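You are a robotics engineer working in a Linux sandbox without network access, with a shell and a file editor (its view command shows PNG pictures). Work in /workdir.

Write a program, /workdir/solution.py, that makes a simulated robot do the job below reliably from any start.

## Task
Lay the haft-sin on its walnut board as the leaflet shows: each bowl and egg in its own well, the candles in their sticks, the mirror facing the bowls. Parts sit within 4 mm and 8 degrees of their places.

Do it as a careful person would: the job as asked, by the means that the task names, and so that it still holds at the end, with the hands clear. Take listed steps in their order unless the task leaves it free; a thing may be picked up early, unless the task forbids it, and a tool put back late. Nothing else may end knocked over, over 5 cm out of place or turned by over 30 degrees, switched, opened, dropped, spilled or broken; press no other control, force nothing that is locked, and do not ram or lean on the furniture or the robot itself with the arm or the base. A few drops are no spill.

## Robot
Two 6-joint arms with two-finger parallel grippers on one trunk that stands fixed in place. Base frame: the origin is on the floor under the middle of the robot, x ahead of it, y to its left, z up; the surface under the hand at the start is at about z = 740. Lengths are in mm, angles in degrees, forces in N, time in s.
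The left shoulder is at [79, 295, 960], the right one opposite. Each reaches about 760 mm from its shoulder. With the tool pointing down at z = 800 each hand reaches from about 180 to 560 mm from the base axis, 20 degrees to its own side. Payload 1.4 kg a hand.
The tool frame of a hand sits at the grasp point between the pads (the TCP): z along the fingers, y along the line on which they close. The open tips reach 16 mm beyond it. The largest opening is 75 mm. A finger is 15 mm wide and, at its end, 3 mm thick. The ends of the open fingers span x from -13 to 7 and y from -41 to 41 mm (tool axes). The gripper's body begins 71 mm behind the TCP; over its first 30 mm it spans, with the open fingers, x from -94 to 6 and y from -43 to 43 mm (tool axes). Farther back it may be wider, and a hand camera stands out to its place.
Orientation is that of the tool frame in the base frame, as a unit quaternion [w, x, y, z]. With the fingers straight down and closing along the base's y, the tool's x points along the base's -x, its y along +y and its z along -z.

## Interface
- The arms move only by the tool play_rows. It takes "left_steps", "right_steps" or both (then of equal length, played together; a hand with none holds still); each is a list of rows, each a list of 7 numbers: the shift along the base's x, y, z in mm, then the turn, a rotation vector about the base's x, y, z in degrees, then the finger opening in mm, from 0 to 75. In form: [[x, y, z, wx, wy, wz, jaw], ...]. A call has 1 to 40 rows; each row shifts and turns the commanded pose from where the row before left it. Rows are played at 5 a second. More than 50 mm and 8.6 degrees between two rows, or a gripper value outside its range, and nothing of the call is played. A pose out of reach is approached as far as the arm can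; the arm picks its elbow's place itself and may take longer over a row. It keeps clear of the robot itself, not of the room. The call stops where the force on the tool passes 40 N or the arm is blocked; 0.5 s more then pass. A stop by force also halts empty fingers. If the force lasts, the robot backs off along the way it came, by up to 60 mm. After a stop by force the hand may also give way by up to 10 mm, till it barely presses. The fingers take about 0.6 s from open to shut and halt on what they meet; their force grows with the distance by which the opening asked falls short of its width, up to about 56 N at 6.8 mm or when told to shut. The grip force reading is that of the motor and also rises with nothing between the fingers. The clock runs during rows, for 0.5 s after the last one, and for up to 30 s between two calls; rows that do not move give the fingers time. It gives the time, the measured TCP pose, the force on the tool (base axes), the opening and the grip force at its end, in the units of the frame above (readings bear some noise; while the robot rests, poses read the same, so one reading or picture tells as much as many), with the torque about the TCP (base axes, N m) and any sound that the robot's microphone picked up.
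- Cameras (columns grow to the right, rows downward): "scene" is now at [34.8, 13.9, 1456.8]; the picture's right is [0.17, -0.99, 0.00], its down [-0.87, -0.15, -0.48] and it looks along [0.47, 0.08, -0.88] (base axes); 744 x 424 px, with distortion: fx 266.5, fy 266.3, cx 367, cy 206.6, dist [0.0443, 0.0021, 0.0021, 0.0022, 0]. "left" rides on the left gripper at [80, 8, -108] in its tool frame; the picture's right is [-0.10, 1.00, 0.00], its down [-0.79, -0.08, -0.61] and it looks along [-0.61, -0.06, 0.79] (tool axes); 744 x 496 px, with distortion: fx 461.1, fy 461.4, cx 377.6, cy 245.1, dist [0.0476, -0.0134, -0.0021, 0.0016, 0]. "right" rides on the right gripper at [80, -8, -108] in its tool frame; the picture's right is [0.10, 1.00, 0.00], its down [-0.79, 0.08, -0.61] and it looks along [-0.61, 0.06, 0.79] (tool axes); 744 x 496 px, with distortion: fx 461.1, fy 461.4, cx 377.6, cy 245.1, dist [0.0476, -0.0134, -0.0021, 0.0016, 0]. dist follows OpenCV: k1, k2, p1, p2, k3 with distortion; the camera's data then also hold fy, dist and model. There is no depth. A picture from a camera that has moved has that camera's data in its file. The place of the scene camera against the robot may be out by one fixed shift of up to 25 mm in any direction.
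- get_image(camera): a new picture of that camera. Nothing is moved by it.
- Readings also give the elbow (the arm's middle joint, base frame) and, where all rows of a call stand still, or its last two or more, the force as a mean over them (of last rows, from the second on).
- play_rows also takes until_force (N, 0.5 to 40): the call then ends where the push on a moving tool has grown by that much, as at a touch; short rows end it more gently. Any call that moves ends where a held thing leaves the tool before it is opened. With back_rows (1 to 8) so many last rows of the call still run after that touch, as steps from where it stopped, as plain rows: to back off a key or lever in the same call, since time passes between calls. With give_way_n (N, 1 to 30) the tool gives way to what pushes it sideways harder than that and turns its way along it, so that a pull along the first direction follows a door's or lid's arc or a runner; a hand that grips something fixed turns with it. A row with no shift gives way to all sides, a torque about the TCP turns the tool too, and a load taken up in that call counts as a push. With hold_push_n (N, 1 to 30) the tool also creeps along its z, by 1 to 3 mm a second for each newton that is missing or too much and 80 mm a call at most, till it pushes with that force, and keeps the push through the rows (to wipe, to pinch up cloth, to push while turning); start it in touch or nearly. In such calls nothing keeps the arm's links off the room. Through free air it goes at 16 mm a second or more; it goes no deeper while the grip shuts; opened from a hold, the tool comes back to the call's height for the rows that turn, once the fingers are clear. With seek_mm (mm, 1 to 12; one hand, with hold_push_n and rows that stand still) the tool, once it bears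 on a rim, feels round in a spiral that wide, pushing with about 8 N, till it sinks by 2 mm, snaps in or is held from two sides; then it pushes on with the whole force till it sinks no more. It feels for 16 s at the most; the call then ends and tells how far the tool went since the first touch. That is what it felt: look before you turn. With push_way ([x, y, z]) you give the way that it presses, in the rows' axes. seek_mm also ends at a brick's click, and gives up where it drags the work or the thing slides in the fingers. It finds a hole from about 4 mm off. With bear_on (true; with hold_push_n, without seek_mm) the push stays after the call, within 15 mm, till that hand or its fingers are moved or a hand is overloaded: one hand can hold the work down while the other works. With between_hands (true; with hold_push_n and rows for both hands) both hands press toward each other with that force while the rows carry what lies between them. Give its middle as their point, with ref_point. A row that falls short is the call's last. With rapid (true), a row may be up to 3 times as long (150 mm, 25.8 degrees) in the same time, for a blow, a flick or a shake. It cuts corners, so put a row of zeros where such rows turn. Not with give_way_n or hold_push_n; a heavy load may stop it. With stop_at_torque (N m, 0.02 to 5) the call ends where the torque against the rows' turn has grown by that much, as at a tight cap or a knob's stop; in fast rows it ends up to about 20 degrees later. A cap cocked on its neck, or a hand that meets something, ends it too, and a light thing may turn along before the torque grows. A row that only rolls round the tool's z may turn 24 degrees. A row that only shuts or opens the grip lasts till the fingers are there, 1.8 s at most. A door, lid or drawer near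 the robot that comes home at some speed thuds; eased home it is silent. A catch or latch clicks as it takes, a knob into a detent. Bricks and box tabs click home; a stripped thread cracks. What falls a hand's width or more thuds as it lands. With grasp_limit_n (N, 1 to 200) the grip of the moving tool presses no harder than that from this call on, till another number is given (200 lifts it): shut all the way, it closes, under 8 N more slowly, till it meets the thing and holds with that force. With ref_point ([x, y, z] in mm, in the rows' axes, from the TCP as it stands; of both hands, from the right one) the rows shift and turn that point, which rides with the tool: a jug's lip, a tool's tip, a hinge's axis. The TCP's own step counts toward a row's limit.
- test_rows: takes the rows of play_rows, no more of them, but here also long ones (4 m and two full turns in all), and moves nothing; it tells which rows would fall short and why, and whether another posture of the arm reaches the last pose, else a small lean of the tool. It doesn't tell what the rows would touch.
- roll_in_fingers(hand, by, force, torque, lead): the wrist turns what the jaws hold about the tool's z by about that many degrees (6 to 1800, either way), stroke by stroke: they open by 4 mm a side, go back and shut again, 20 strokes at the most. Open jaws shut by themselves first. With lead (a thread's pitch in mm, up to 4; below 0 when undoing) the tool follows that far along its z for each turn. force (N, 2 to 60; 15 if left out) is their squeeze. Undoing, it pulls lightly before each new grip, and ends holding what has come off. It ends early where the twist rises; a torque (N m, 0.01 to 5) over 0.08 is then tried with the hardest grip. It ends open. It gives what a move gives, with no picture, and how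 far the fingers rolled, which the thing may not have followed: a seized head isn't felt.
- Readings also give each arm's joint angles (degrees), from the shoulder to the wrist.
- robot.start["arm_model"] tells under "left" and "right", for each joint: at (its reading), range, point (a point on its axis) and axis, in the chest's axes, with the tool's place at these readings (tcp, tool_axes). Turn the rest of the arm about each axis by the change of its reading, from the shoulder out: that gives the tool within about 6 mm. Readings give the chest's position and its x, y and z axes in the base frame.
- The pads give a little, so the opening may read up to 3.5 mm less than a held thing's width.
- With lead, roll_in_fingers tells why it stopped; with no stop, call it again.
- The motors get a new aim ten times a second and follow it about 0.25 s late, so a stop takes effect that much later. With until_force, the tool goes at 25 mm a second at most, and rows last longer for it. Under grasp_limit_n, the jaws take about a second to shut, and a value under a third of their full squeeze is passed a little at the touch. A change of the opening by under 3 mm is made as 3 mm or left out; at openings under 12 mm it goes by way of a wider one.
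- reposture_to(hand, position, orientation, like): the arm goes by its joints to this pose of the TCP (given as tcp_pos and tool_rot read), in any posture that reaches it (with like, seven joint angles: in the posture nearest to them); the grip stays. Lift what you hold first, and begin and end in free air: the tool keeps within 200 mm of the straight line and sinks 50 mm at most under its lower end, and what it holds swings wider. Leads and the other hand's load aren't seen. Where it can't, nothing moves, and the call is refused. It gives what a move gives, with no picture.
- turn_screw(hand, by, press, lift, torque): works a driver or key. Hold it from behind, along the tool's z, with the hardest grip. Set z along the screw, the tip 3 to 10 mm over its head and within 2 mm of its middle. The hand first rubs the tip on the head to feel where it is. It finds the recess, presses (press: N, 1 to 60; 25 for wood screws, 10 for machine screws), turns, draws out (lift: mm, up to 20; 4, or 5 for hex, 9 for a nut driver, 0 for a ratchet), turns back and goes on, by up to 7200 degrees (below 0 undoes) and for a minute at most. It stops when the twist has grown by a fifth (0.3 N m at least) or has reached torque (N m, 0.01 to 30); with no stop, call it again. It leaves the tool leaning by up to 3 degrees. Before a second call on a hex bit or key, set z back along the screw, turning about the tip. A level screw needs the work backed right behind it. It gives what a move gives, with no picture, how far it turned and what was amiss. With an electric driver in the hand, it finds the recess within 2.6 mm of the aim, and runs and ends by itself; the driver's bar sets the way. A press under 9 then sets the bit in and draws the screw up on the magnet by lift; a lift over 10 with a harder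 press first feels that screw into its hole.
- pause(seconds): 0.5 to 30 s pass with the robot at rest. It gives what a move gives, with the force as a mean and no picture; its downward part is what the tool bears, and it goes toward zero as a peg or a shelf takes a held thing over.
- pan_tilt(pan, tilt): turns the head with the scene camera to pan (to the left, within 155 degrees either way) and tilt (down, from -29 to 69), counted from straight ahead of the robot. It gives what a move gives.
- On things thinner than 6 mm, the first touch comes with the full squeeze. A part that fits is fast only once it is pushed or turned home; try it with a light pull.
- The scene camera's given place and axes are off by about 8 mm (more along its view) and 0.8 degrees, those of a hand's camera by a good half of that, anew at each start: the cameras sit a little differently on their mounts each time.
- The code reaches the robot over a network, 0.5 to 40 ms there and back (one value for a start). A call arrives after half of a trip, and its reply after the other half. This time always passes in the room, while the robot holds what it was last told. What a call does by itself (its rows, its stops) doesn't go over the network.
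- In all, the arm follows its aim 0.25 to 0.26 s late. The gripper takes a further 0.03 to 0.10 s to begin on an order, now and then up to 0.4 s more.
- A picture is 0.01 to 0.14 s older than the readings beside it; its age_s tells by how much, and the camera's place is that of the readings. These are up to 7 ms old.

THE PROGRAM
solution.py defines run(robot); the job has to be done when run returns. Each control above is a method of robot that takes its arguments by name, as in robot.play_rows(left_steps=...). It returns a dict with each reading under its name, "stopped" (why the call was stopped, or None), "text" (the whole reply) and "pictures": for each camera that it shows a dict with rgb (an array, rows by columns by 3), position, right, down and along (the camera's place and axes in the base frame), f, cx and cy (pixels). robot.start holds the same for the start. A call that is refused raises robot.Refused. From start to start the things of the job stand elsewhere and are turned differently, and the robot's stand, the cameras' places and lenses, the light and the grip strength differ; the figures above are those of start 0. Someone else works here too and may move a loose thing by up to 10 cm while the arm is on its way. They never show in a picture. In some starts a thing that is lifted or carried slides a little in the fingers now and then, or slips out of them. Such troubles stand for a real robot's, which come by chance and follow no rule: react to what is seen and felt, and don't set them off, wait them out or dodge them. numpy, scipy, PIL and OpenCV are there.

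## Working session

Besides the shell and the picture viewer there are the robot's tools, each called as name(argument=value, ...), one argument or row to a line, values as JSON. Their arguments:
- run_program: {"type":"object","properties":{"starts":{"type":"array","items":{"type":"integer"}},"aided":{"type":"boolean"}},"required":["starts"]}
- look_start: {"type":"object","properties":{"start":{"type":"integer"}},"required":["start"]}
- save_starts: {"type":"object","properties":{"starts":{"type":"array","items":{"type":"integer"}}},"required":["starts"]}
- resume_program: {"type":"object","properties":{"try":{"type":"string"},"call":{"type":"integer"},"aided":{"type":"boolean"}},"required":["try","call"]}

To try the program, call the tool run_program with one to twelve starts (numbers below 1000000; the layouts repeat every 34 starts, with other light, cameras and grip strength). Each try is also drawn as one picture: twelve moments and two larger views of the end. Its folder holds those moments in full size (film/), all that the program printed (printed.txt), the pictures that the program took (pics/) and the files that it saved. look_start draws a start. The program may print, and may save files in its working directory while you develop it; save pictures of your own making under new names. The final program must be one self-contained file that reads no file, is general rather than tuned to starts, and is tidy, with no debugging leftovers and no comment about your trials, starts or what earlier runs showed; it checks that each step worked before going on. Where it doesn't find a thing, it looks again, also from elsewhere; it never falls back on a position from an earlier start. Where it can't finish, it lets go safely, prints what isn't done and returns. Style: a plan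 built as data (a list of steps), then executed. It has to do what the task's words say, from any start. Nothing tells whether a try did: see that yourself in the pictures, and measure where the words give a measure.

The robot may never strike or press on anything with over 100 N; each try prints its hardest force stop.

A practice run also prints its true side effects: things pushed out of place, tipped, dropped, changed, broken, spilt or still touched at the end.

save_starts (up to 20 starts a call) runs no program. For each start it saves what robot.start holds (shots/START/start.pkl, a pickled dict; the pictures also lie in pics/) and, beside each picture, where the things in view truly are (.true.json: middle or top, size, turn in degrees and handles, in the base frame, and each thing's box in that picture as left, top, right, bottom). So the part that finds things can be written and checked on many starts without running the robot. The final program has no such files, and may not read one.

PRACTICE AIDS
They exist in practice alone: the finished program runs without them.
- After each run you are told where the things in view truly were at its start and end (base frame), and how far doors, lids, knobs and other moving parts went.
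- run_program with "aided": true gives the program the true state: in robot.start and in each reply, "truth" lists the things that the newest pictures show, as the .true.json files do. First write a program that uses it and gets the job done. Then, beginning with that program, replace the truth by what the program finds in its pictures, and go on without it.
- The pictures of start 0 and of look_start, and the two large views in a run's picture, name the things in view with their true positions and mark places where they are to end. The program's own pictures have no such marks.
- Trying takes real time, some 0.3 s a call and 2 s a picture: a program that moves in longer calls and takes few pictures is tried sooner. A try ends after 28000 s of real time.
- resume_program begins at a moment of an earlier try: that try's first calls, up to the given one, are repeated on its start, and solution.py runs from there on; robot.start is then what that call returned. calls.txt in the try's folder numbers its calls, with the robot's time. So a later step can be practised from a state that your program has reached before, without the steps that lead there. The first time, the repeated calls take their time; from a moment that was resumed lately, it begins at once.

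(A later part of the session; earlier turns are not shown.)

```bash
cd /workdir && cat src/i_job.py
```

```text
# ---------------------------------------------------------------- looking about

# Views for calibration and search: a point in the board's frame (y toward the arm's side), distance, pitch, swing.
BOARD_VIEWS = [((-40, 0), 430, 0, 0), ((30, -60), 310, 25, -20), ((-60, 90), 280, 0, 25),
               ((-20, 20), 280, 38, 10), ((50, 60), 310, 15, -45), ((-20, 0), 215, 20, 0)]
TRAY_VIEWS = [((-60, 320), 380, 0, 0), ((70, 280), 350, 15, 15), ((70, 380), 350, 15, -20), ((-30, 360), 360, 20, 10)]
WIDER_VIEWS = [((0, 100), 420, 10, 0), ((-100, 260), 400, 0, 30), ((110, 240), 400, 20, 0),
               ((0, 330), 330, 5, -30), ((0, 450), 420, 15, 0)]
REVIEW_VIEWS = [((-30, 60), 300, 10, 0), ((30, 60), 300, 30, -15)]
SEARCH_VIEWS = [(330, 5, 0), (300, 20, 25), (300, 20, -30), (420, 0, 0), (270, 30, 0)]


class Lookout:
    """Moves the hands about and keeps the picture of the table up to date."""

    def __init__(self, robot):
        self.robot = robot
        self.arms = [Arm(robot, "left"), Arm(robot, "right")]
        self.table, self.busy = None, None

    def park(self, arm):
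        goal = Pose([230, 500 * arm.side, 990], tool_axes(10 * DEG, 45 * DEG * arm.side))
        if self.table:
            self.travel(arm, goal, OPEN)
        else:
            arm.follow(np.linspace(arm.q, arm.solve(goal.p, goal.R), 10)[1:], 45, OPEN)
        self.busy = None

    def travel(self, arm, goal, jaw=None):
        """Go to a tool pose round the obstacles, once the other arm is out of the way."""
        if self.busy not in (arm, None):
            self.park(self.busy)
        self.busy = arm
        path, gaps = plan_path(self.table, arm, goal, max(arm.width, jaw or 0))
        arm.follow(path, strides(gaps), jaw)

    def look(self, arm, touching=False, afresh=False):
        """A picture from a hand. Where it shows the board, the hand's place is corrected by it.

        With `afresh`, a board that isn't where it should be is sought."""
        arm.drift = Pose()
        picture = self.robot.get_image(camera=arm.name)["pictures"][arm.name]
        if arm.load:
            arm.load.pose = arm.load_pose()
        (camera, slope), board = arm.camera(arm.q, arm.lean), self.table.pose
        view = View(picture, camera, finger_frames(arm.camera_mount.inv(), arm.width))
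        axes = np.kron(np.eye(2), board.R)
        cov = axes.T @ (slope @ arm.cal_cov @ slope.T + spread(1.5 if touching else 0.45, 0.12)) @ axes
        hidden, seen = view.cover(self.table.things(), 5), None
        view.predicted = view.pose  # dbg
        if arm.sightings:
            seen = track_board(view, board.inv() @ camera, 2 * cov, hidden, len(arm.sightings) < 6)
        if not seen and (afresh or len(arm.sightings) < 2):
            guess = search_board(view, board.p, 120, hidden)[0]
            seen = track_board(view, guess.inv() @ camera, 2 * spread(25, 5), hidden, True)
            if seen and afresh:
                self.table.shift(camera @ seen[0].inv())
                print("BOARD SHIFT", self.table.pose.p - board.p)  # dbg
                seen = None
        if seen:
            view.pose, view.on_board = board @ seen[0], True
            if not touching:
                own_cov = axes @ np.linalg.inv(seen[1] + np.linalg.inv(spread(30, 5))) @ axes.T
                arm.sightings.append((arm.q, arm.lean, view.pose, own_cov))
                calibrate(arm)
            arm.drift = view.pose @ arm.camera(arm.q, arm.lean)[0].inv()
        record(self, arm, view, seen)  # dbg
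        return view

    def look_at(self, arm, point, distance, pitch, swing, afresh=False):
        self.travel(arm, vantage(self.table, arm, point, distance, pitch, swing * arm.side), None if arm.load else OPEN)
        return self.look(arm, afresh=afresh)

    def looks(self, stops):
        """Pictures, one after the other, from those of these stops that can be reached."""
        for stop in stops:
            try:
                yield self.look_at(*stop)
            except Trouble as trouble:
                print(f"Looking about: {trouble}")

    def tour(self, stops):
        """Pictures from these views with each hand in turn."""
        arms = sorted(self.arms, key=lambda arm: arm is not self.busy)
        return list(self.looks((arm, self.table.pose([x, y * arm.side, 0]), *stance)
                               for arm in arms for (x, y), *stance in stops))

    def miss_parts(self, view):
        """Mark the loose parts that a picture shows to be gone from their places."""
        for part in self.table.parts:
            part.astray |= part.is_loose() and is_missing(view, self.table, part)

    def nearer_arm(self, point):
        return self.busy if self.busy and abs(point[1]) < 120 else self.arms[int(point[1] < 0)]

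    def find_board(self):
        """Find the board with the head's camera, turning the head if need be."""
        for arm in self.arms:
            self.park(arm)
        for head in (None, (0, 60), (25, 50), (-25, 50)):
            if head:
                self.robot.pan_tilt(pan=head[0], tilt=head[1])
            picture = self.robot.get_image(camera="scene")["pictures"]["scene"]
            view = View(picture, stated_pose(picture))
            record(self, None, view, None)  # dbg
            pose, match = search_board(view, [450, 0], 300, view.cover([], 0))
            print("board", pose.p, pose.yaw / DEG, match)  # dbg
            if match > 0.3:
                self.table = Table(pose)
                return
        raise Trouble("the board can't be found")

    def take_stock(self, kinds):
        """Calibrate both arms on the board and find the parts of these kinds, from further sides if some are missing."""
        for stops in (BOARD_VIEWS * (not self.table.parts) + TRAY_VIEWS + REVIEW_VIEWS * bool(self.table.parts), WIDER_VIEWS):
            missing = list((Counter(kinds) - Counter(part.kind for part in self.table.parts)).elements())
            if missing:
                views = self.tour(stops)
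                if min(len(arm.sightings) for arm in self.arms) < 3:
                    raise Trouble("the hands' cameras don't make out the board")
                known = self.table.parts
                for part in detect(self.table, views, missing, self.table.pose.p, (300, 600), known, bool(known)):
                    self.table.add(part)
        compare(self)  # dbg

    def refit(self, view, part):
        """Measure a part at rest anew; false if it isn't about where it was."""
        covers = self.table.covers(part)
        pose, share = measure(view, part.shape, part.pose, part.doubt(6, 6, 0.01, 0.5 if view.on_board else 2.5), covers, 30)
        if part.kind in HELD_IN_HOLDERS and part.pose.tilt < 20 * DEG:
            pose, share = leaning_fit(view, part.shape, part.pose, 8, covers, (pose, share))
        note("refit", part.kind, pose - part.pose, share)  # dbg
        if share > 0.48:
            self.table.move(part, pose)
        return share > 0.48

    def is_in(self, view, part, seat):
        """Whether a picture shows a part in a seat, within what the job allows. If so, its place there is noted."""
        covers, home = self.table.covers(part), seat.pose
        cov = standing(2 if seat.depth else 3, 2 if part.kind in ROLLS else 0.01, 1.5, 2 if seat.depth else 1)
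        pose, share = leaning_fit(view, part.shape, home, 5, covers, measure(view, part.shape, home, cov, covers, 14))
        miss = pose - home
        note("seated?", part.kind, miss, share)  # dbg
        if share < 0.5 or norm(miss[3:]) > 7 * DEG or seat.depth and norm(miss[:3]) > 4:
            return False
        if view.on_board:
            pose = measure(view, part.shape, home, standing(1.5, 2 if part.kind in ROLLS else 0.01), covers, 14)[0]
        part.pose, part.seat = pose if view.on_board else home, seat
        return True

    def search(self, part, seat):
        """Look from ever more sides for a part that isn't where it was. It may have fallen over, or got into this seat."""
        spot, views, part.seat = self.table.grounded(part.middle[:2]), [], None
        for view in self.looks((self.nearer_arm(spot), spot, *stance) for stance in SEARCH_VIEWS):
            views.append(view)
            self.miss_parts(view)
            part.astray = False
            if seat and seat.depth and norm((seat.pose.p - spot)[:2]) < 40 and self.is_in(view, part, seat):
                return
            known = [other for other in self.table.parts if other is not part and not other.astray]
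            for found in detect(self.table, views[-3:], [part.kind], spot, (250, 250), known, True):
                spot = self.table.grounded(found.middle[:2])
                print("FOUND", part.kind, found.middle - self.table.pose.p, found.pose.tilt / DEG, found.merit)  # dbg
                if len(views) > 1 and found.merit > 0.72 - 0.06 * len(views):
                    return self.table.move(part, found.pose)
        kinds = [other.kind for other in self.table.parts]
        self.table.parts.remove(part)
        self.take_stock(kinds)

    def round_up(self):
        """Find the parts that have been missed."""
        for part in [part for part in self.table.parts if part.astray]:
            print(f"Looking about: the {part.kind} has been moved")
            self.search(part, None)


# ---------------------------------------------------------------- picking and placing

GRIP_FORCE = 35
MOST_FAILURES = 6
# How far (mm) a part is carried between two looks at it.
STAGE = 60
# Square parts enter by one corner, set back from its walls: how far (mm) along their x and y, and how tilted (degrees).
CORNER_FIRST = {"foot": ((2.5, 2.5), (5, 3)), "mirror": ((0, 2), (0, 4))}
# For each try at a seat: how far (mm) beyond it to aim, along the line of sight.
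AIM_SHIFTS = [0, 0, 1.5, -1.5, 3, -3]
STEADY = np.diag([1, 1, 1, 30, 30, 30])
DOWN = -np.eye(6)[2]
# The links bend too: by this share of the strain a pressing hand stands higher than the motors tell.
FLEX = 0.08


def corner_first(part, pose):
    """The pose in which a part's lowest corner is at the level of `pose`, and the way it must then slide."""
    (x, y), (tilt_x, tilt_y) = CORNER_FIRST.get(part.kind, ((0, 0), (0, 0)))
    way = turn(UP * wrap(pose.yaw, np.pi)) @ [x, y, 0]
    tilted = pose.moved(np.r_[-way, turn(UP * wrap(pose.yaw, np.pi)) @ [-tilt_y * DEG, tilt_x * DEG, 0]])
    return tilted.raised(pose.p[2] - tilted(part.shape.points)[:, 2].min()), way


class Job(Lookout):
    """Carries out the steps of the plan, checks each one and mends what went wrong."""

    def measure_hold(self, arm, view):
        """Find how the part lies in the fingers; it may have slid or swung there. False if it can't be made out."""
        part, tool, covers = arm.load, arm.pose(), self.table.covers(arm.load)
        if not arm.holding():
            raise Trouble(f"the {part.kind} has slipped out of the fingers")
        first, last = tool @ arm.first_hold, tool @ arm.hold
        pose, share = measure(view, part.shape, first, gripped(tool, first, 2, 3), covers, 10, last)
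        note("hold", part.kind, np.kron(np.eye(2), tool.R.T) @ (pose - first), share)  # dbg
        for sunk, enough in ((0, 0.8), (25, 0.7)):
            if share < enough:
                other, other_share = slipped_fit(view, part.shape, tool, first.raised(-sunk), last.raised(-sunk), covers)
                note("hold+", part.kind, np.kron(np.eye(2), tool.R.T) @ (other - first), other_share)  # dbg
                if other_share > max(share + 0.08, 0.45):
                    pose, share, arm.first_hold = other, other_share, tool.inv() @ other
        part.pose = pose if share > 0.45 else last
        arm.hold = tool.inv() @ part.pose
        return share > 0.45

    def sight_seat(self, view, seat):
        """Where a picture shows a seat."""
        base = seat.base
        if base is self.table:
            return seat.pose
        cov = standing(1.2, 1.2 if base.kind in CORNER_FIRST else 0.01, 0.2, 0.8 if view.on_board else 1.5)
        pose, share = fit_shape([view], base.shape, base.pose, cov, self.table.covers(base), 8)
        note("seat", base.kind, pose - base.pose, share)  # dbg
        return seat.on(pose if share > 0.4 else base.pose)

    def pick(self, part, leg):
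        """Close the fingers on a part, after a last look at it."""
        arm, grip = leg.arm, leg.grip
        for _ in range(3):
            planned = grasp_pose(part.pose, grip, leg.pitch, leg.pick_heading)
            self.travel(arm, backed(planned, APPROACH), spare_opening(grip))
            view = self.look(arm)
            if not self.refit(view, part):
                raise Trouble(f"the {part.kind} isn't where it was")
            self.miss_parts(view)
            if any(other.astray for other in self.table.parts):
                raise Trouble(f"something near the {part.kind} has been moved")
            goal = grasp_pose(part.pose, grip, leg.pitch, leg.pick_heading)
            if norm(goal.p - planned.p) < 10:
                break
        arm.follow(np.r_[arm.line(backed(goal, 35)), arm.line(backed(goal, 5), backed(goal, 35))])
        error = arm.settle(goal, np.diag([1, 1, 1, 30, 30, 40 if grip.headings else 8]), 1.3)
        if error > 5:
            raise Trouble(f"the hand doesn't get to the {part.kind}")
        arm.set_jaw(0, grasp_limit_n=GRIP_FORCE)
        note("grasp", part.kind, arm.pose() - goal, error, arm.width)  # dbg
        if abs(arm.width + 1 - grip.width) > 4:
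            raise Trouble(f"the grip missed the {part.kind}")
        arm.load, arm.load_width, part.seat = part, arm.width, None
        arm.hold = arm.first_hold = arm.pose().inv() @ part.pose
        lying, cov = part.pose, part.doubt(1.5, 1.5, 0.7, 1.0)
        view, tool = self.look(arm, touching=True), arm.pose()
        pose, share = measure(view, part.shape, lying, cov, self.table.covers(part), 8)
        note("gripped", part.kind, np.kron(np.eye(2), tool.R.T) @ (pose - lying), share)  # dbg
        arm.hold = arm.first_hold = tool.inv() @ (pose if share > 0.4 else lying)
        if lying.p[2] < TRAY_Z + 5 and lying.tilt < 6 * DEG and part.kind not in HELD_IN_HOLDERS:
            self.table.vacated.append(lying)

    def lift(self, arm, height):
        """Raise the held part by so much. The hand rises further till a picture shows that the part has come along."""
        part = arm.load
        level = arm.load_pose()(part.shape.points)[:, 2].min() + height
        for _ in range(4):
            arm.follow(arm.climb(arm.pose(), arm.pose().p[2] + height), 8)
            seen = self.measure_hold(arm, self.look(arm))
            height = level - part.pose(part.shape.points)[:, 2].min() if seen else 12
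            note("lifted", part.kind, None, height)  # dbg
            if height < 6:
                return
        raise Trouble(f"the {part.kind} isn't seen to come up")

    def carry(self, arm, goal):
        """Take the held part to a pose in short stages. If it slides on the way, it is raised and the way is planned anew."""
        corners = arm.load.shape.envelope.points
        for _ in range(6):
            hold = arm.hold
            path, gaps = plan_path(self.table, arm, goal @ hold.inv(), arm.width)
            gone = np.cumsum(norm(np.diff([arm.pose(q).p[:2] for q in [arm.q, *path]], axis=0), axis=1))
            stages = np.round(gone / STAGE)
            for stage in np.unique(stages):
                arm.follow(path[stages == stage], strides(gaps[stages == stage]))
                if stage == stages[-1]:
                    return
                seen = self.measure_hold(arm, self.look(arm))
                slid = norm(arm.hold(corners) - hold(corners), axis=1).max()
                note("carried", arm.load.kind, None, slid)  # dbg
                if slid > 7 or not seen:
                    self.lift(arm, np.clip(slid, 8, 35))
                    break
        raise Trouble(f"the {arm.load.kind} keeps sliding in the fingers")

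    def aim(self, arm, seat, spin, shift):
        """Hold the part just over its seat, so that lowering the shoulder alone takes it in. Gives the goal and the entry."""
        part = arm.load
        yaw_weight = 45 if part.kind in CORNER_FIRST else 8
        tolerance = 0.8 if part.kind == "candle" else 1.1 if seat.depth else 3
        for look in range(5):
            view = self.look(arm)
            if not self.measure_hold(arm, view) and seat.name != "stopover":
                raise Trouble(f"the {part.kind} can't be made out in the fingers")
            goal = (self.sight_seat(view, seat) @ spin).moved(shift * unit((seat.pose.p - view.pose.p) * [1, 1, 0]))
            entry = corner_first(part, goal.raised(seat.depth))[0] if seat.depth else goal
            arc = arm.shoulder_arc(entry.p)[0]
            weights = np.diag([1, 1, 0.3, 30, 30, yaw_weight]) @ (np.eye(6) - np.outer(arc - np.eye(6)[2], np.eye(6)[2]))
            start = entry.moved(5 * arc)
            note("aim", seat.name, part.pose - start, norm(weights @ (start - part.pose)))  # dbg
            if norm(weights @ (start - part.pose)) < tolerance * (1 + 0.2 * look):
                break
            if norm((start - part.pose)[3:5]) > 9 * DEG:
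                arm.follow(arm.line(arm.pose().raised(10)), 6)
                self.travel(arm, start.raised(12) @ arm.hold.inv())
            else:
                arm.settle(start, weights, 0.7 * tolerance, arm.hold)
        return goal, entry

    def enter(self, arm, seat, goal, entry):
        """Lower the part to the rim and slide its corner home if it has one. Gives the pose to press it toward."""
        for _ in range(10):
            height = arm.load_pose().p[2] - entry.p[2] + 2.5
            if height < 0 or arm.strain() > 7:
                break
            arm.nudge(np.eye(6)[1] * -min(height + 1, 3) * arm.shoulder_arc(entry.p)[1], learn=0)
            note("  lower", "", arm.load_pose() - entry, arm.strain(), *arm.force)  # dbg
        way = corner_first(arm.load, goal)[1] * (seat.depth > 0)
        for _ in range(4 if way.any() else 0):
            now = arm.load_pose()
            miss = entry.moved(2.2 * way) - now
            miss[:3] = *np.clip(miss[:2], -2, 2), -2 if arm.strain() < 4 else 0
            arm.nudge(arm.correction(miss, now.p, STEADY), learn=0)
            note("  slide", "", arm.load_pose() - goal, arm.strain(), *arm.force)  # dbg
        return goal.moved(0.7 * way)

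    def press(self, arm, seat, goal, firm):
        """Press the part straight down till it rests on the bottom or the arm is strained enough; a tight fit takes more."""
        tight = arm.load.kind == "candle"
        on_rim, inside = (22, 80 if firm else 55) if tight else (10, 18 if firm else 12)
        entered, heights = False, []
        for _ in range(40):
            now, strain = arm.load_pose(), max(arm.strain(), 0)
            heights.append(now.p[2] - goal.p[2] + FLEX * strain)
            if not entered and heights[-1] < seat.depth - 4:
                entered, goal = True, goal.moved((now.p - goal.p) * [0.5, 0.5, 0])
            creeping = tight and (len(heights) < 4 or heights[-4] - heights[-1] > 0.6)
            resting = heights[-1] < 1 + tight and strain > 6 and not creeping
            if resting or heights[-1] < -5 or arm.force[2] > 27 or strain > (inside if entered or firm else on_rim):
                break
            sunk, giving = np.clip(heights[-2] - heights[-1], 0, 3) if len(heights) > 1 else 3, arm.giving(now.p)
            miss = (goal - now) * [0.6, 0.6, 0, 0.6, 0.6, 0.6] + sunk * DOWN
            arm.nudge(arm.correction(miss, now.p, STEADY) - (3 - sunk) * giving, 0, -strain * giving)
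            note("  press", "", (arm.load_pose() - goal) - FLEX * max(arm.strain(), 0) * DOWN, arm.strain(), *arm.force)  # dbg

    def standoff(self, arm, seat):
        """How far the held part is from its seat, by a new picture."""
        view = self.look(arm, touching=True)
        self.measure_hold(arm, view)
        note("pressed", seat.name, np.r_[arm.load.pose.p - self.sight_seat(view, seat).p, 0, 0, 0], arm.load.pose.tilt / DEG)  # dbg
        return arm.load.pose.p - self.sight_seat(view, seat).p

    def press_home(self, arm, seat):
        """Press again while pictures show the part partly in. Gives how high it stands, and whether it can be let go."""
        part = arm.load
        tight = part.kind == "candle"
        for tries_left in (2, 1, 0):
            miss = self.standoff(arm, seat)
            centred, height = norm(miss[:2]) < (12 if tight else 4.5), miss[2]
            if not (tries_left and centred and (1.5 if tight else 2.5) < height < seat.depth - 2):
                break
            self.press(arm, seat, Pose.upright(part.pose.p - miss * [0.5, 0.5, 1], part.pose.yaw), True)
        return height, centred and (height < seat.depth - 4 if tight else abs(height) < 4 and part.pose.tilt < 6 * DEG)

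    def place(self, leg, lift):
        """Lift the held part by so much, carry it to its seat and let go once it is seen to be in."""
        arm, seat, part = leg.arm, leg.seat, leg.arm.load
        spin = Pose.upright((0, 0, 0), leg.place_heading - leg.pick_heading)
        self.lift(arm, lift)
        for count, shift in enumerate(AIM_SHIFTS):
            if count == 3:
                self.look_at(arm, self.table.pose([-20, 0, 0]), 380, 10, 0, afresh=True)
            if count in (0, 3):
                self.carry(arm, (seat.pose @ spin).raised(seat.depth + 15))
            goal, entry = self.aim(arm, seat, spin, shift)
            self.press(arm, seat, self.enter(arm, seat, goal, entry), False)
            height, seated = self.press_home(arm, seat) if seat.depth else (0, True)
            if seated:
                return self.release(arm, seat)
            arm.follow(arm.line(arm.pose().raised(max(seat.depth - height, 0) + 10)), 4)
        raise Trouble(f"the {part.kind} doesn't go into its place")

    def release(self, arm, seat):
        arm.set_jaw(arm.load_width + 16)
        arm.load.pose, arm.load.seat, arm.load = seat.pose, seat, None
        arm.follow(arm.line(backed(arm.pose(), APPROACH)))

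    def confirm(self, part, views):
        """Check that a part is in its seat, by these pictures and if need be from elsewhere."""
        arm = self.nearer_arm(part.pose.p)
        closer = self.looks((arm, part.pose([0, 0, 20]), 240, 15, swing) for swing in (0, 30))
        if not any(self.is_in(view, part, part.seat) for view in chain(views, closer)):
            raise Trouble(f"the {part.kind} isn't in its place")

    def let_go(self, arm):
        """Lower what is held till it bears on something, open the fingers and rise."""
        try:
            for _ in range(80):
                if not arm.holding() or arm.strain() > 9:
                    break
                arm.nudge(arm.correction(4 * DOWN, arm.pose().p, STEADY), learn=0)
        finally:
            if arm.load:
                arm.load.pose, arm.load = arm.load_pose(), None
            if arm.jaw < 10:
                arm.set_jaw(arm.width + 16 * (arm.width > 10))
        arm.follow(arm.climb(arm.pose(), arm.pose().p[2] + 50), 8)

    def recover(self, part, leg, home):
        """After a failed leg: put back what is held, or else get the hand clear; then find the part again."""
        if leg.arm.holding():
            attempt(f"Putting back the {part.kind}", self.place, leg._replace(seat=home, place_heading=leg.pick_heading), 10)
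        attempt("Letting go", self.let_go, leg.arm)
        self.search(part, leg.seat)

    def carry_out(self, step):
        """Bring a part of the step's kind into the step's place, in as many legs and tries as it takes."""
        base = self.table if step.base is None else self.table.part_in(step.base)
        if base is None:
            raise Trouble(f"the {step.base} isn't in place")
        seat = Seat(step.name, base, Pose(step.offset), step.depth)
        for _ in range(12):
            self.round_up()
            part, leg = plan_move(self.table, self.arms, step.kind, seat)
            print("==", seat.name, part.kind, leg.arm.name, round(leg.pitch / DEG), leg.grip, leg.seat.name, round(leg.seat.pose.tilt / DEG), round(leg.cost))  # dbg
            home = self.table.resting_place(part)
            try:
                self.pick(part, leg)
                self.place(leg, 14 + max(home.depth, 8 * (part.pose.p[2] > TRAY_Z + 5)))
                if leg.seat.pose.tilt > 6 * DEG:
                    self.search(part, leg.seat)
                else:
                    self.confirm(part, [self.look(leg.arm)])
            except Trouble as trouble:
                print(f"{step.name}: {trouble}; trying again")
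                part.failed_legs.append(leg)
                self.recover(part, leg, home)
            if self.table.part_in(step.name):
                return
            if len(part.failed_legs) >= MOST_FAILURES:
                break
        raise Trouble("too many tries have failed")

    def review(self):
        """Look the board over once more; a part that has left its place is sought and counts as loose again."""
        views = self.tour(REVIEW_VIEWS)
        for part in [part for part in self.table.parts if not part.is_loose()]:
            try:
                self.confirm(part, best_views(views, part.shape, part.pose))
            except Trouble as trouble:
                print(f"Looking over the board: {trouble}")
                if not any(other.seat and other.seat.base is part for other in self.table.parts):
                    self.search(part, part.seat)

    def stand_down(self):
        if self.busy:
            if self.busy.load:
                self.let_go(self.busy)
            self.park(self.busy)


# ---------------------------------------------------------------- the plan

# A step: the place's name, the kind of part, what it stands in (None: the board), where, and how deep.
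Step = namedtuple("Step", "name kind base offset depth")


def in_well(name, kind=None):
    return Step(name, kind or name, None, (*WELLS[name], -8), 8)


PLAN = [in_well("left stick", "stick"), in_well("right stick", "stick"), Step("foot", "foot", None, (82, 0, -8), 8),
        Step("left candle", "candle", "left stick", (0, 0, 52), 16),
        Step("right candle", "candle", "right stick", (0, 0, 52), 16),
        Step("mirror", "mirror", "foot", (0, 0, 8.3), 15.2),
        in_well("apple"), in_well("sprouts"), in_well("samanu"), in_well("pink egg"), in_well("yellow egg"),
        in_well("senjed"), in_well("coins"), in_well("sumac"), in_well("garlic")]


def run(robot):
    job = Job(robot)

    def steps_left():
        return [step for step in PLAN if not (job.table and job.table.part_in(step.name))]

    try:
        job.find_board()
        for _ in range(3):
            attempt("Finding the parts", job.take_stock, [step.kind for step in PLAN])
            for step in steps_left():
                attempt(step.name, job.carry_out, step)
            attempt("Looking over the board", job.review)
            if not steps_left():
                break
    except (Trouble, robot.Refused, ValueError) as error:
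        print(f"Giving up: {error}")
    attempt("Standing down", job.stand_down)
    print("Not done: " + ", ".join(step.name for step in steps_left()) if steps_left() else "The haft-sin is laid.")
```

```bash
cd /workdir && cat src/h_plan.py src/f_table.py
```

```text
# ---------------------------------------------------------------- choosing arms and grips

# A grip: the width between the pads, its height on the part, how far toward the fingertips it lies, the headings
# that it allows in the part's frame (None for a round part), its cost, and how wide the fingers open for it.
Grip = namedtuple("Grip", "width height depth headings cost spare", defaults=(None, 0, 20))
GRIPS = {**{kind: [Grip(54, 28, 6)] for kind in BOWLS}, **{kind: [Grip(38.5, 36, 4)] for kind in EGGS},
         "stick": [Grip(26.6, 57, 4)], "candle": [Grip(16, 48, 3), Grip(16, 65, 7, None, 2)],
         "foot": [Grip(49.6, 20.5, 10, (0, 180)), Grip(23.6, 20.5, 10, (90, -90), 2)],
         "mirror": [Grip(57, 58, 2, (0,)), Grip(57, 71, 6, (0,), 2)]}
# Further grips for parts that lie low or close by something.
FALLEN_GRIPS = {**{kind: [Grip(54, 28, 11, None, 4, 9)] for kind in BOWLS},
                **{kind: [Grip(38.5, 36, 10, None, 3, 10), Grip(37, 36, 21, None, 30, 8)] for kind in EGGS},
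                "stick": [Grip(26.6, 57, 10, None, 2, 12)],
                "candle": [Grip(16, 55, 13, None, 2, 14), Grip(16, 55, 16, None, 8, 10)],
                "foot": [Grip(49.6, 16, 12, (0, 180), 4, 12), Grip(55, 4, 8, (0, 180), 6, 14), Grip(32, 4, 8, (90, -90), 6, 14)],
                "mirror": [Grip(57, 58, 17, (0,), 4, 14), Grip(57, 58, 19, (0,), 10, 14)]}
PITCHES = np.arange(-180, 180, 5) * DEG
APPROACH = 70.0
Leg = namedtuple("Leg", "cost arm grip pitch pick_heading seat place_heading", defaults=[None] * 6)


def spare_opening(grip):
    return min(OPEN, grip.width + grip.spare)


def grasp_pose(part_pose, grip, pitch, heading):
    """The tool's pose for a grip at a pitch and heading in the part's own frame."""
    axes = tool_axes(pitch, heading)
    return part_pose @ Pose(grip.height * UP - axes @ [-4.5, 0, grip.depth], axes)


def backed(tool, distance):
    return tool @ Pose((0, 0, -distance))


def comings(tool):
    """Poses that the hand passes as it comes to a grasp."""
    return [backed(tool, distance) for distance in (0, 20, 45, APPROACH)]


def goings(tool):
    """Poses that the hand passes as it lifts a part."""
    return [tool.raised(height) for height in (20, 45, 75)]


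class Stances:
    """The ways in which an arm can have its hand round a part at a pose, for each pitch in the part's frame.

    Where the work must be `exact`, a stretched arm, which is hard to steer, and a view from straight above cost more."""

    def __init__(self, table, arm, part, pose, grip, exact):
        self.table, self.part, self.pose, self.grip, self.known = table, part, pose, grip, {}
        bearing = arm.bearing(pose.p)
        self.headings = np.array(grip.headings) * DEG if grip.headings else \
            np.arange(-180, 180, 10) * DEG + (bearing - pose.yaw) * (pose.tilt < 5 * DEG)
        R = pose.R @ tool_axes(PITCHES[:, None], self.headings)
        p = pose(grip.height * UP) - R @ [-4.5, 0, grip.depth]
        angles = np.array([arm.solve(p + shift, R) for shift in (0, 30 * UP, -APPROACH * R[..., 2])])
        room, elbow = arm.room(angles).min(0), np.nan_to_num(angles[0, ..., 2]) / DEG
        swing = wrap(np.arctan2(-R[..., 0, 1], R[..., 1, 1]) - bearing) / DEG
        pitch, slant = np.arctan2(-R[..., 2, 0], -R[..., 2, 2]) / DEG, np.arcsin(R[..., 2, 1].clip(-1, 1)) / DEG
        self.strain = 0.1 * np.maximum(14 - room, 0) ** 2 + (0.07 if exact else 0.02) * np.maximum(62 - elbow, 0) ** 2 \
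            + (swing / 35) ** 2 + 0.5 * ((pitch - 15) / 15) ** 2 + (slant / 12) ** 2 + 6 * (pitch < -11) * (1 + exact)
        self.strain[(room < 2) | (np.abs(swing) > 111) | (np.abs(pitch - 10) > 61) | (np.abs(slant) > 35)] = np.inf
        self.bounds = self.strain.min(1)

    @cached_property
    def surroundings(self):
        own, others = self.pose(self.part.shape.skin), self.table.obstacles(self.part)
        return own, others[norm(others - self.pose.p, axis=1) < 330], min(own[:, 2].min(), TRAY_Z)

    def crowding(self, tool):
        """The cost of how near the hand comes to the ground, to the part itself and to its neighbours."""
        (own, others, floor), opening = self.surroundings, spare_opening(self.grip)
        hand = hand_points(opening)
        tips = self.table.headroom(tool(hand[hand[:, 2] >= -20]), floor)
        body = min(self.table.headroom(passed(hand[hand[:, 2] < -20])) for passed in (tool, backed(tool, APPROACH + 5)))
        slack = tips > -0.5 and body > 2 and min(hand_distance(passed, opening, own) for passed in comings(tool))
        gap = slack > 2 and min(hand_distance(passed, opening, others) for passed in comings(tool) + goings(tool))
        if not gap > 1:
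            return np.inf
        slack = min(slack + 0.5 * (20 - self.grip.spare), body)
        return max(10 - gap, 0) ** 2 + 0.6 * max(8 - slack, 0) ** 2 + max(3 - tips, 0) ** 2

    def best(self, k):
        """The least cost at the k-th pitch, and its heading."""
        if k not in self.known:
            self.known[k] = (np.inf, 0.0)
            for j in np.argsort(self.strain[k]):
                if self.strain[k, j] < self.known[k][0]:
                    cost = self.strain[k, j] + self.crowding(grasp_pose(self.pose, self.grip, PITCHES[k], self.headings[j]))
                    self.known[k] = min(self.known[k], (cost, self.headings[j]))
        return self.known[k]


class Router:
    """Finds by which arms, grips and stopovers a part can be brought to a seat."""

    def __init__(self, table, arms, part):
        self.table, self.arms, self.part, self.known = table, arms, part, {}

    def stances(self, arm, pose, grip, exact):
        key = (arm.name, grip, exact, *np.round(np.r_[pose.p, pose.R.ravel()], 3))
            self.known[key] = Stances(self.table, arm, self.part, pose, grip, exact)

    def leg(self, source, seat, limit=np.inf):
        """The best arm and grip to take the part from a pose to a seat, if that costs less than a limit."""
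        best, kind = Leg(limit), self.part.kind
        if self.table.load_clearance(self.part.shape, seat.pose.raised(22), self.table.obstacles(self.part)) < 4:
            return Leg(np.inf)
        for arm in [arm for arm in self.arms if min(arm.side * source.p[1], arm.side * seat.pose.p[1]) > -320]:
            for grip in GRIPS[kind] + (FALLEN_GRIPS[kind] if source.tilt > 25 * DEG else []):
                picks, places = self.stances(arm, source, grip, False), self.stances(arm, seat.pose, grip, seat.depth > 0)
                tolls = grip.cost + sum((6 * (np.abs(PITCHES - failed.pitch) < 7 * DEG) for failed in self.part.failed_legs
                                         if failed.arm is arm and failed.grip == grip), 0 * PITCHES)
                bounds = tolls + picks.bounds + places.bounds
                for k in np.argsort(bounds):
                    if bounds[k] < best.cost and tolls[k] + picks.best(k)[0] + places.bounds[k] < best.cost:
                        (pick, pick_heading), (place, place_heading) = picks.best(k), places.best(k)
                        if tolls[k] + pick + place < best.cost:
                            best = Leg(tolls[k] + pick + place, arm, grip, PITCHES[k], pick_heading, seat, place_heading)
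        return best if best.arm else Leg(np.inf)

    def laid_at(self, spots, tilt):
        """Stopovers at which the part leans or lies by so many degrees, whichever way."""
        rolls = (0,) if self.part.kind == "mirror" else ROLLS.get(self.part.kind, (0,))
        poses = [self.part.shape.laid(spot.p, self.table.pose.yaw + yaw * DEG, tilt * DEG, roll * DEG)
                 for spot in spots for yaw in range(0, 360, 45) for roll in rolls]
        return self.table.stopovers(self.part, poses)

    def standing_at(self, spots):
        """Stopovers at which the part stands, or leans so little that it rights itself."""
        if self.part.kind in HELD_IN_HOLDERS:
            return [Seat("stopover", holder, Pose(), holder.shape.height) for holder in self.table.holders
                    if holder.kind.startswith(self.part.kind)]
        return self.table.stopovers(self.part, spots) + self.laid_at(spots, 12)

    def route(self, seat):
        """The cost and first leg of the best route to a seat: directly or by a stopover.

        A fallen part may have to be stood up first, and before that be laid down so that it can be."""
        source, detour = self.part.pose, 60 if self.part.kind == "candle" else 12
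        best = self.leg(source, seat)
        cost, plans = best.cost, [(stopover, [seat]) for stopover in self.table.stopovers(self.part, self.table.board_spots())]
        if source.tilt > 25 * DEG:
            spots = self.table.roomy_spots(self.part)
            plans += [(stopover, []) for stopover in self.standing_at(spots)]
            plans += [(stopover, [seat] + self.standing_at([spot])) for spot in spots for stopover in self.laid_at([spot], 90)]
        for stopover, sequels in plans:
            toll = 2 * detour + 12 if stopover.pose.tilt > 25 * DEG else detour if sequels else 25
            first = self.leg(source, stopover, cost - toll) if cost > toll else Leg(np.inf)
            for sequel in sequels or [None] if first.arm else ():
                total = toll + first.cost + (self.leg(stopover.pose, sequel, cost - toll - first.cost).cost if sequel else 0)
                if total < cost:
                    cost, best = total, first
        return cost, best


def plan_clearing(table, arms, part, seat, cost):
    """If loose neighbours make a part's route dear: one of them and the leg that stands it out of the way."""
    neighbours = [p for p in table.parts if p is not part and p.is_loose() and p.kind not in HELD_IN_HOLDERS]
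    ideal_cost, ideal = Router(table.without(neighbours), arms, part).route(seat)
    if not cost > ideal_cost + 10:
        return None
    tools = [grasp_pose(pose, ideal.grip, ideal.pitch, heading)
             for pose, heading in ((part.pose, ideal.pick_heading), (ideal.seat.pose, ideal.place_heading))]
    tools = [passed for tool in tools for passed in comings(tool) + goings(tool)]

    def gap(shape, pose):
        return min([hand_distance(tool, spare_opening(ideal.grip), pose(shape.skin)) for tool in tools]
                   + [norm((pose.p - seat.pose.p)[:2]) - shape.radius - part.shape.radius])

    for other in sorted(neighbours, key=lambda p: gap(p.shape, p.pose)):
        router = Router(table, arms, other)
        for stopover in table.stopovers(other, table.vacated + table.board_spots()) if gap(other.shape, other.pose) < 9 else ():
            if gap(other.shape, stopover.pose) > 15:
                leg = router.leg(other.pose, stopover, 20 if cost < 80 else 80)
                if leg.arm:
                    return other, leg
    return None


def plan_move(table, arms, kind, seat):
    """The part to move next, and how, so that one of this kind comes into a seat."""
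    routes = [(*Router(table, arms, part).route(seat), part) for part in table.parts if part.kind == kind and part.is_loose()]
    if not routes:
        raise Trouble(f"no {kind} has been found")
    cost, leg, part = min(routes, key=lambda route: route[0])
    clearing = plan_clearing(table, arms, part, seat, cost) if cost > 16 else None
    if not clearing and cost == np.inf:
        raise Trouble(f"the {kind} can't be reached")
    return clearing or (part, leg)


# ---------------------------------------------------------------- finding free ways

STRIDE = 15.0


def vantage(table, arm, point, distance, pitch, swing):
    """A free, reachable tool pose that shows a point above the fingertips, about at this distance, pitch and swing."""
    obstacles = table.obstacles(arm.load)
    options = [(far, p, s) for far in (1, 1.12, 0.88, 1.3) for p in range(-30, 41, 5) for s in range(-75, 76, 15)]
    for far, p, s in sorted(options, key=lambda o: (60 * (o[0] - 1)) ** 2 + o[1] ** 2 + (o[2] / 2) ** 2):
        axes = tool_axes((pitch + p) * DEG, arm.bearing(point) + (swing + s) * DEG)
        tool = Pose(point - axes @ (arm.camera_design.p + far * distance * np.array([-0.39, 0, 0.92])), axes)
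        if arm.room(arm.solve(tool.p, axes)) > 6 and table.clearance(tool, OPEN, obstacles) > 28:
            return tool
    raise Trouble("there is no place to look from")


def cheapest_way(tolls, levels, first, last):
    """Cells of a grid, from the first to the last, along which the tolls for going and for climbing add up least."""
    number, links = np.arange(tolls.size).reshape(tolls.shape), []
    for shift in ((1, 0), (0, 1), (1, 1), (1, -1)):
        a, b = number[1:-1, 1:-1].ravel(), np.roll(number, shift, (0, 1))[1:-1, 1:-1].ravel()
        length = np.hypot(STRIDE * norm(shift), levels.flat[a] - levels.flat[b])
        links.append((length * (tolls.flat[a] + tolls.flat[b]), a, b))
    costs, a, b = np.hstack(links)
    graph = coo_matrix((costs, (a.astype(int), b.astype(int))), (tolls.size,) * 2).tocsr()
    before = dijkstra(graph, directed=False, indices=number[first], return_predecessors=True)[1]
    way = [number[last]]
    while before[way[-1]] >= 0:
        way.append(before[way[-1]])
    return np.unravel_index(way[::-1], tolls.shape)


def low_crossing(table, arm, start, goal):
    """Tool poses from over one pose to over another that take a load round the things between, close to the ground."""
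    count = int(norm((goal.p - start.p)[:2]) / STRIDE) + 1
    ahead = (goal.p - start.p) * [1, 1, 0] / count
    i, j = np.mgrid[-7:count + 8, -12:13][..., None]
    places = start.p * [1, 1, 0] + i * ahead + j * STRIDE * unit(np.cross(UP, ahead))
    facing = tool_axes(0, np.arctan2(*(places - arm.root)[..., 1::-1].transpose(2, 0, 1)))
    gone, left = (norm((places - end.p)[..., :2], axis=-1) for end in (start, goal))
    first, last = (Rotation.from_matrix(tool_axes(0, arm.bearing(end.p)).T @ end.R).as_rotvec() for end in (start, goal))
    turns = first + (last - first) * (gone / (gone + left))[..., None]
    R = facing @ Rotation.from_rotvec(turns.reshape(-1, 3)).as_matrix().reshape(facing.shape)
    load = arm.hold(np.r_[arm.load.shape.skin[::3], arm.load.shape.envelope.points])
    body = np.r_[load, hand_points(arm.width)] @ R.swapaxes(-1, -2) + places[..., None, :]
    tight, wide = ((table.relief(body, berth, arm.load) - body[..., 2]).max(-1) + 14 for berth in (8, 20))
    levels = np.where(np.minimum(gone, left) < 25, tight, wide)
    fall = levels + body[..., :len(load), 2].min(-1) - table.grounded(places[..., :2])[..., 2]
    x, y, _ = np.moveaxis(table.pose.local(places), -1, 0)
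    outside = (np.abs(x - 15) > 135) | (np.abs(y) > 450) | (arm.room(arm.solve(places + levels[..., None] * UP, R)) < 4)
    way = cheapest_way(1 + fall / 20 + 40 * outside, levels, (7, 12), (count + 7, 12))
    places = np.c_[places[way][:, :2], maximum_filter1d(levels[way], 3)]
    places[0, 2], places[-1, 2] = max(places[0, 2], start.p[2]), max(places[-1, 2], goal.p[2])
    places[1:-1] = gaussian_filter1d(places, 0.7, axis=0, mode="nearest")[1:-1]
    return [Pose(*pose) for pose in zip(places, R[way])]


def possible_paths(table, arm, start, goal):
    """Ways to a tool pose, the lowest first, each as motor angles going up, and then across and down."""
    if arm.load and norm((goal.p - start.p)[:2]) > 3 * STRIDE:
        crossing = low_crossing(table, arm, start, goal)
        for extra in (0, 8):
            poses = [pose.raised(extra) for pose in crossing] + [goal]
            yield arm.line(poses[0]), np.vstack([arm.line(b, a) for a, b in zip(poses, poses[1:])])
    for level in max(start.p[2], goal.p[2]) + np.arange(0, 220, 20):
        up, down = [q for q in arm.climb(start, level) if np.isfinite(q).all()] or [arm.q], arm.climb(goal, level)
        count = int(np.abs(down[-1] - up[-1]).max() / (2 * DEG)) + 2
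        across, bulge = np.linspace(up[-1], down[-1], count), np.sin(np.linspace(0, np.pi, count))[:, None]
        for outward in (0, 1):
            yield np.array(up), np.r_[(across + outward * bulge * np.array([0, 14, -16, 2, 0, 0]) * DEG)[1:-1], down[::-1]]


def strides(gaps):
    """How far (mm) to go in a row at these clearances."""
    return np.clip(1.2 * gaps, 10, 45)


def plan_path(table, arm, goal, opening):
    """Motor angles along a free way to a tool pose, and the clearance at each."""
    start, obstacles, best = arm.pose(), table.obstacles(arm.load), (-np.inf, None)
    if arm.room(arm.solve(goal.p, goal.R)) < 0:
        raise Trouble("a pose is out of reach")

    def gap(tool):
        load = table.load_clearance(arm.load.shape, tool @ arm.hold, obstacles) if arm.load else 40
        return min(table.clearance(tool, opening, obstacles), load)

    def needed(tool):
        away = min(norm(np.delete((tool - end) * [1, 1, 1, 100, 100, 100], 2)) for end in (start, goal))
        return min(8 if arm.load else 20, 3 + 0.3 * away)

    for up, onward in possible_paths(table, arm, start, goal):
        margin = 1.0 if np.isfinite(up).all() and arm.room(onward).min() > min(0, arm.room(arm.q) - 1) else -np.inf
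        for q in onward:
            if margin > best[0]:
                tool = arm.pose(q)
                margin = min(margin, gap(tool) / needed(tool)) if norm((tool - goal) * [1, 1, 1, 100, 100, 100]) > 8 else margin
        if margin > best[0]:
            best = (margin, np.r_[up, onward])
        if margin >= 1:
            break
    if best[0] < 0.3:
        raise Trouble("there is no free way")
    return best[1], np.array([gap(arm.pose(q)) for q in best[1]])


# ---------------------------------------------------------------- what stands where

HELD_IN_HOLDERS = ("candle", "mirror")
# The parts that aren't round, and the sides on which they can lie, as turns about their own axis.
ROLLS = {"foot": (0, 90), "mirror": (0, 180)}


class Part:
    """A thing of the set, or a holder, with its pose and the seat that it is in."""

    def __init__(self, kind, pose, merit=1.0):
        self.kind, self.shape, self.pose, self.merit = kind, SHAPES[kind], pose, merit
        self.seat, self.astray, self.failed_legs = None, False, []

    @property
    def middle(self):
        return self.pose(self.shape.middle)

    def is_loose(self):
        return self.seat is None or self.seat.name == "stopover"

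    def doubt(self, shift, yaw, tilt, height):
        """Covariance of its pose at rest, for a fit; one that leans or lies is less certain."""
        if self.pose.tilt > 6 * DEG:
            return standing(shift, 5, 5, 2)
        return standing(shift, yaw if self.kind in ROLLS else 0.01, tilt, height)


class Seat:
    """A place for a part: `offset` from the board or from another part, `depth` under the rim."""

    def __init__(self, name, base, offset, depth):
        self.name, self.base, self.offset, self.depth = name, base, offset, depth

    def on(self, base_pose):
        return Pose(base_pose(self.offset.p), turn(UP * base_pose.yaw) @ self.offset.R)

    @property
    def pose(self):
        return self.on(self.base.pose)


class Table:
    """The board and the things round it, as obstacles and as covers in pictures."""

    def __init__(self, pose):
        self.pose, self.parts, self.holders, self.vacated = pose, [], [], []

    def add(self, part):
        self.parts.append(part)
        if part.kind in HELD_IN_HOLDERS and part.pose.tilt < 20 * DEG and not self.holder_of(part):
            self.holders.append(Part(part.kind + " holder", part.pose))

    def without(self, parts):
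        table = copy(self)
        table.parts = [part for part in self.parts if part not in parts]
        return table

    def things(self, *ignored):
        return [thing for thing in self.parts + self.holders if thing not in ignored]

    def part_in(self, name):
        return next((part for part in self.parts if part.seat and part.seat.name == name), None)

    def holder_of(self, part):
        return next((holder for holder in self.holders if norm(holder.pose.p - part.pose.p) < 5), None)

    def resting_place(self, part):
        """The seat to which a part can be put back."""
        holder = self.holder_of(part)
        if holder:
            return Seat("stopover", holder, Pose(), holder.shape.height)
        return part.seat or Seat("stopover", self, self.pose.inv() @ part.pose, 0)

    def board_spots(self):
        return [self.pose @ Pose((x, y, 0)) for x in (-72, -38) for y in (0, 80, -80)]

    def roomy_spots(self, part):
        """The few spots on the board or the trays that have most room round them."""
        others = self.obstacles(part)
        return sorted(self.vacated + self.board_spots(), key=lambda spot: -norm(others - spot.p, axis=1).min(initial=150))[:5]

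    def stopovers(self, part, poses):
        """Seats at those of these poses where a part can be left free for a while."""
        obstacles = self.obstacles(part)
        return [Seat("stopover", self, self.pose.inv() @ pose, 0) for pose in poses
                if (part.kind != "mirror" or pose.tilt > 45 * DEG)
                and self.load_clearance(part.shape, pose.raised(20), obstacles) > 10]

    def move(self, part, pose):
        """Note a part's new pose; its holder goes with it."""
        holder = self.holder_of(part)
        if holder and pose.tilt < 20 * DEG:
            holder.pose = Pose.upright(pose.p, pose.yaw)
        part.pose = pose

    def shift(self, pose):
        """Note the board's new pose; what is seated goes with it."""
        self.pose = Pose.upright([*pose.p[:2], BOARD_Z], pose.yaw)
        for part in 2 * [part for part in self.parts if part.seat and part.pose.p[2] > TRAY_Z + 5]:
            part.pose = part.seat.pose

    def grounded(self, xy):
        """Points on the board or on the trays' level."""
        on_board = (np.abs((xy - self.pose.p[:2]) @ self.pose.R[:2, :2]) < BOARD_HALF).all(-1, keepdims=True)
        return np.concatenate([xy, np.where(on_board, BOARD_Z, TRAY_Z)], -1)

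    def includes(self, points):
        """Which points lie in the area before the leaflet where the parts can be."""
        return (np.abs(self.pose.local(points)[..., :2]) < [235, 600]).all(-1)

    def covers(self, *ignored):
        return self.things(*ignored) + [Part("board", self.pose)]

    def obstacles(self, *ignored):
        return np.vstack([np.zeros((0, 3))] + [thing.pose(thing.shape.skin) for thing in self.things(*ignored)])

    def headroom(self, points, floor=TRAY_Z + 4):
        """Least distance of points from the trays, the board and the leaflet behind it."""
        x, y, z = self.pose.local(points).T
        board = np.maximum.reduce([np.abs(x) - BOARD_HALF[0], np.abs(y) - BOARD_HALF[1], z])
        leaflet = np.maximum.reduce([240 - x, np.abs(y) - 260, z - 260])
        return min(board.min(), leaflet.min(), points[:, 2].min() - floor)

    def clearance(self, tool, opening, obstacles):
        """Least distance (up to 40 mm) of the hand from everything."""
        return min(hand_distance(tool, opening, obstacles), self.headroom(tool(hand_points(opening))))

    def load_clearance(self, shape, pose, obstacles):
        local = pose.local(obstacles)
        local = local[norm(local[:, :2], axis=1) < shape.radius + 40]
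        return min(shape.envelope.distance(local).min(initial=40), self.headroom(pose(shape.envelope.points)))

    def relief(self, points, berth, *ignored):
        """How high the ground and the things rise within `berth` mm of each of these points."""
        def cells(xy):
            return tuple(np.moveaxis(np.clip(np.round((xy[..., :2] - [0, -900]) / 4).astype(int), 0, [249, 449]), -1, 0))

        ground = self.grounded(np.moveaxis(np.mgrid[0:1000:4.0, -900:900:4.0], 0, -1))
        heights, tops = np.float32(ground[..., 2]), self.obstacles(*ignored)
        heights[self.pose.local(ground)[..., 0] > 240] = 1100
        np.maximum.at(heights, cells(tops), tops[:, 2])
        return cv2.dilate(heights, cv2.getStructuringElement(cv2.MORPH_ELLIPSE, (berth // 4 * 2 + 1,) * 2))[cells(points)]
```

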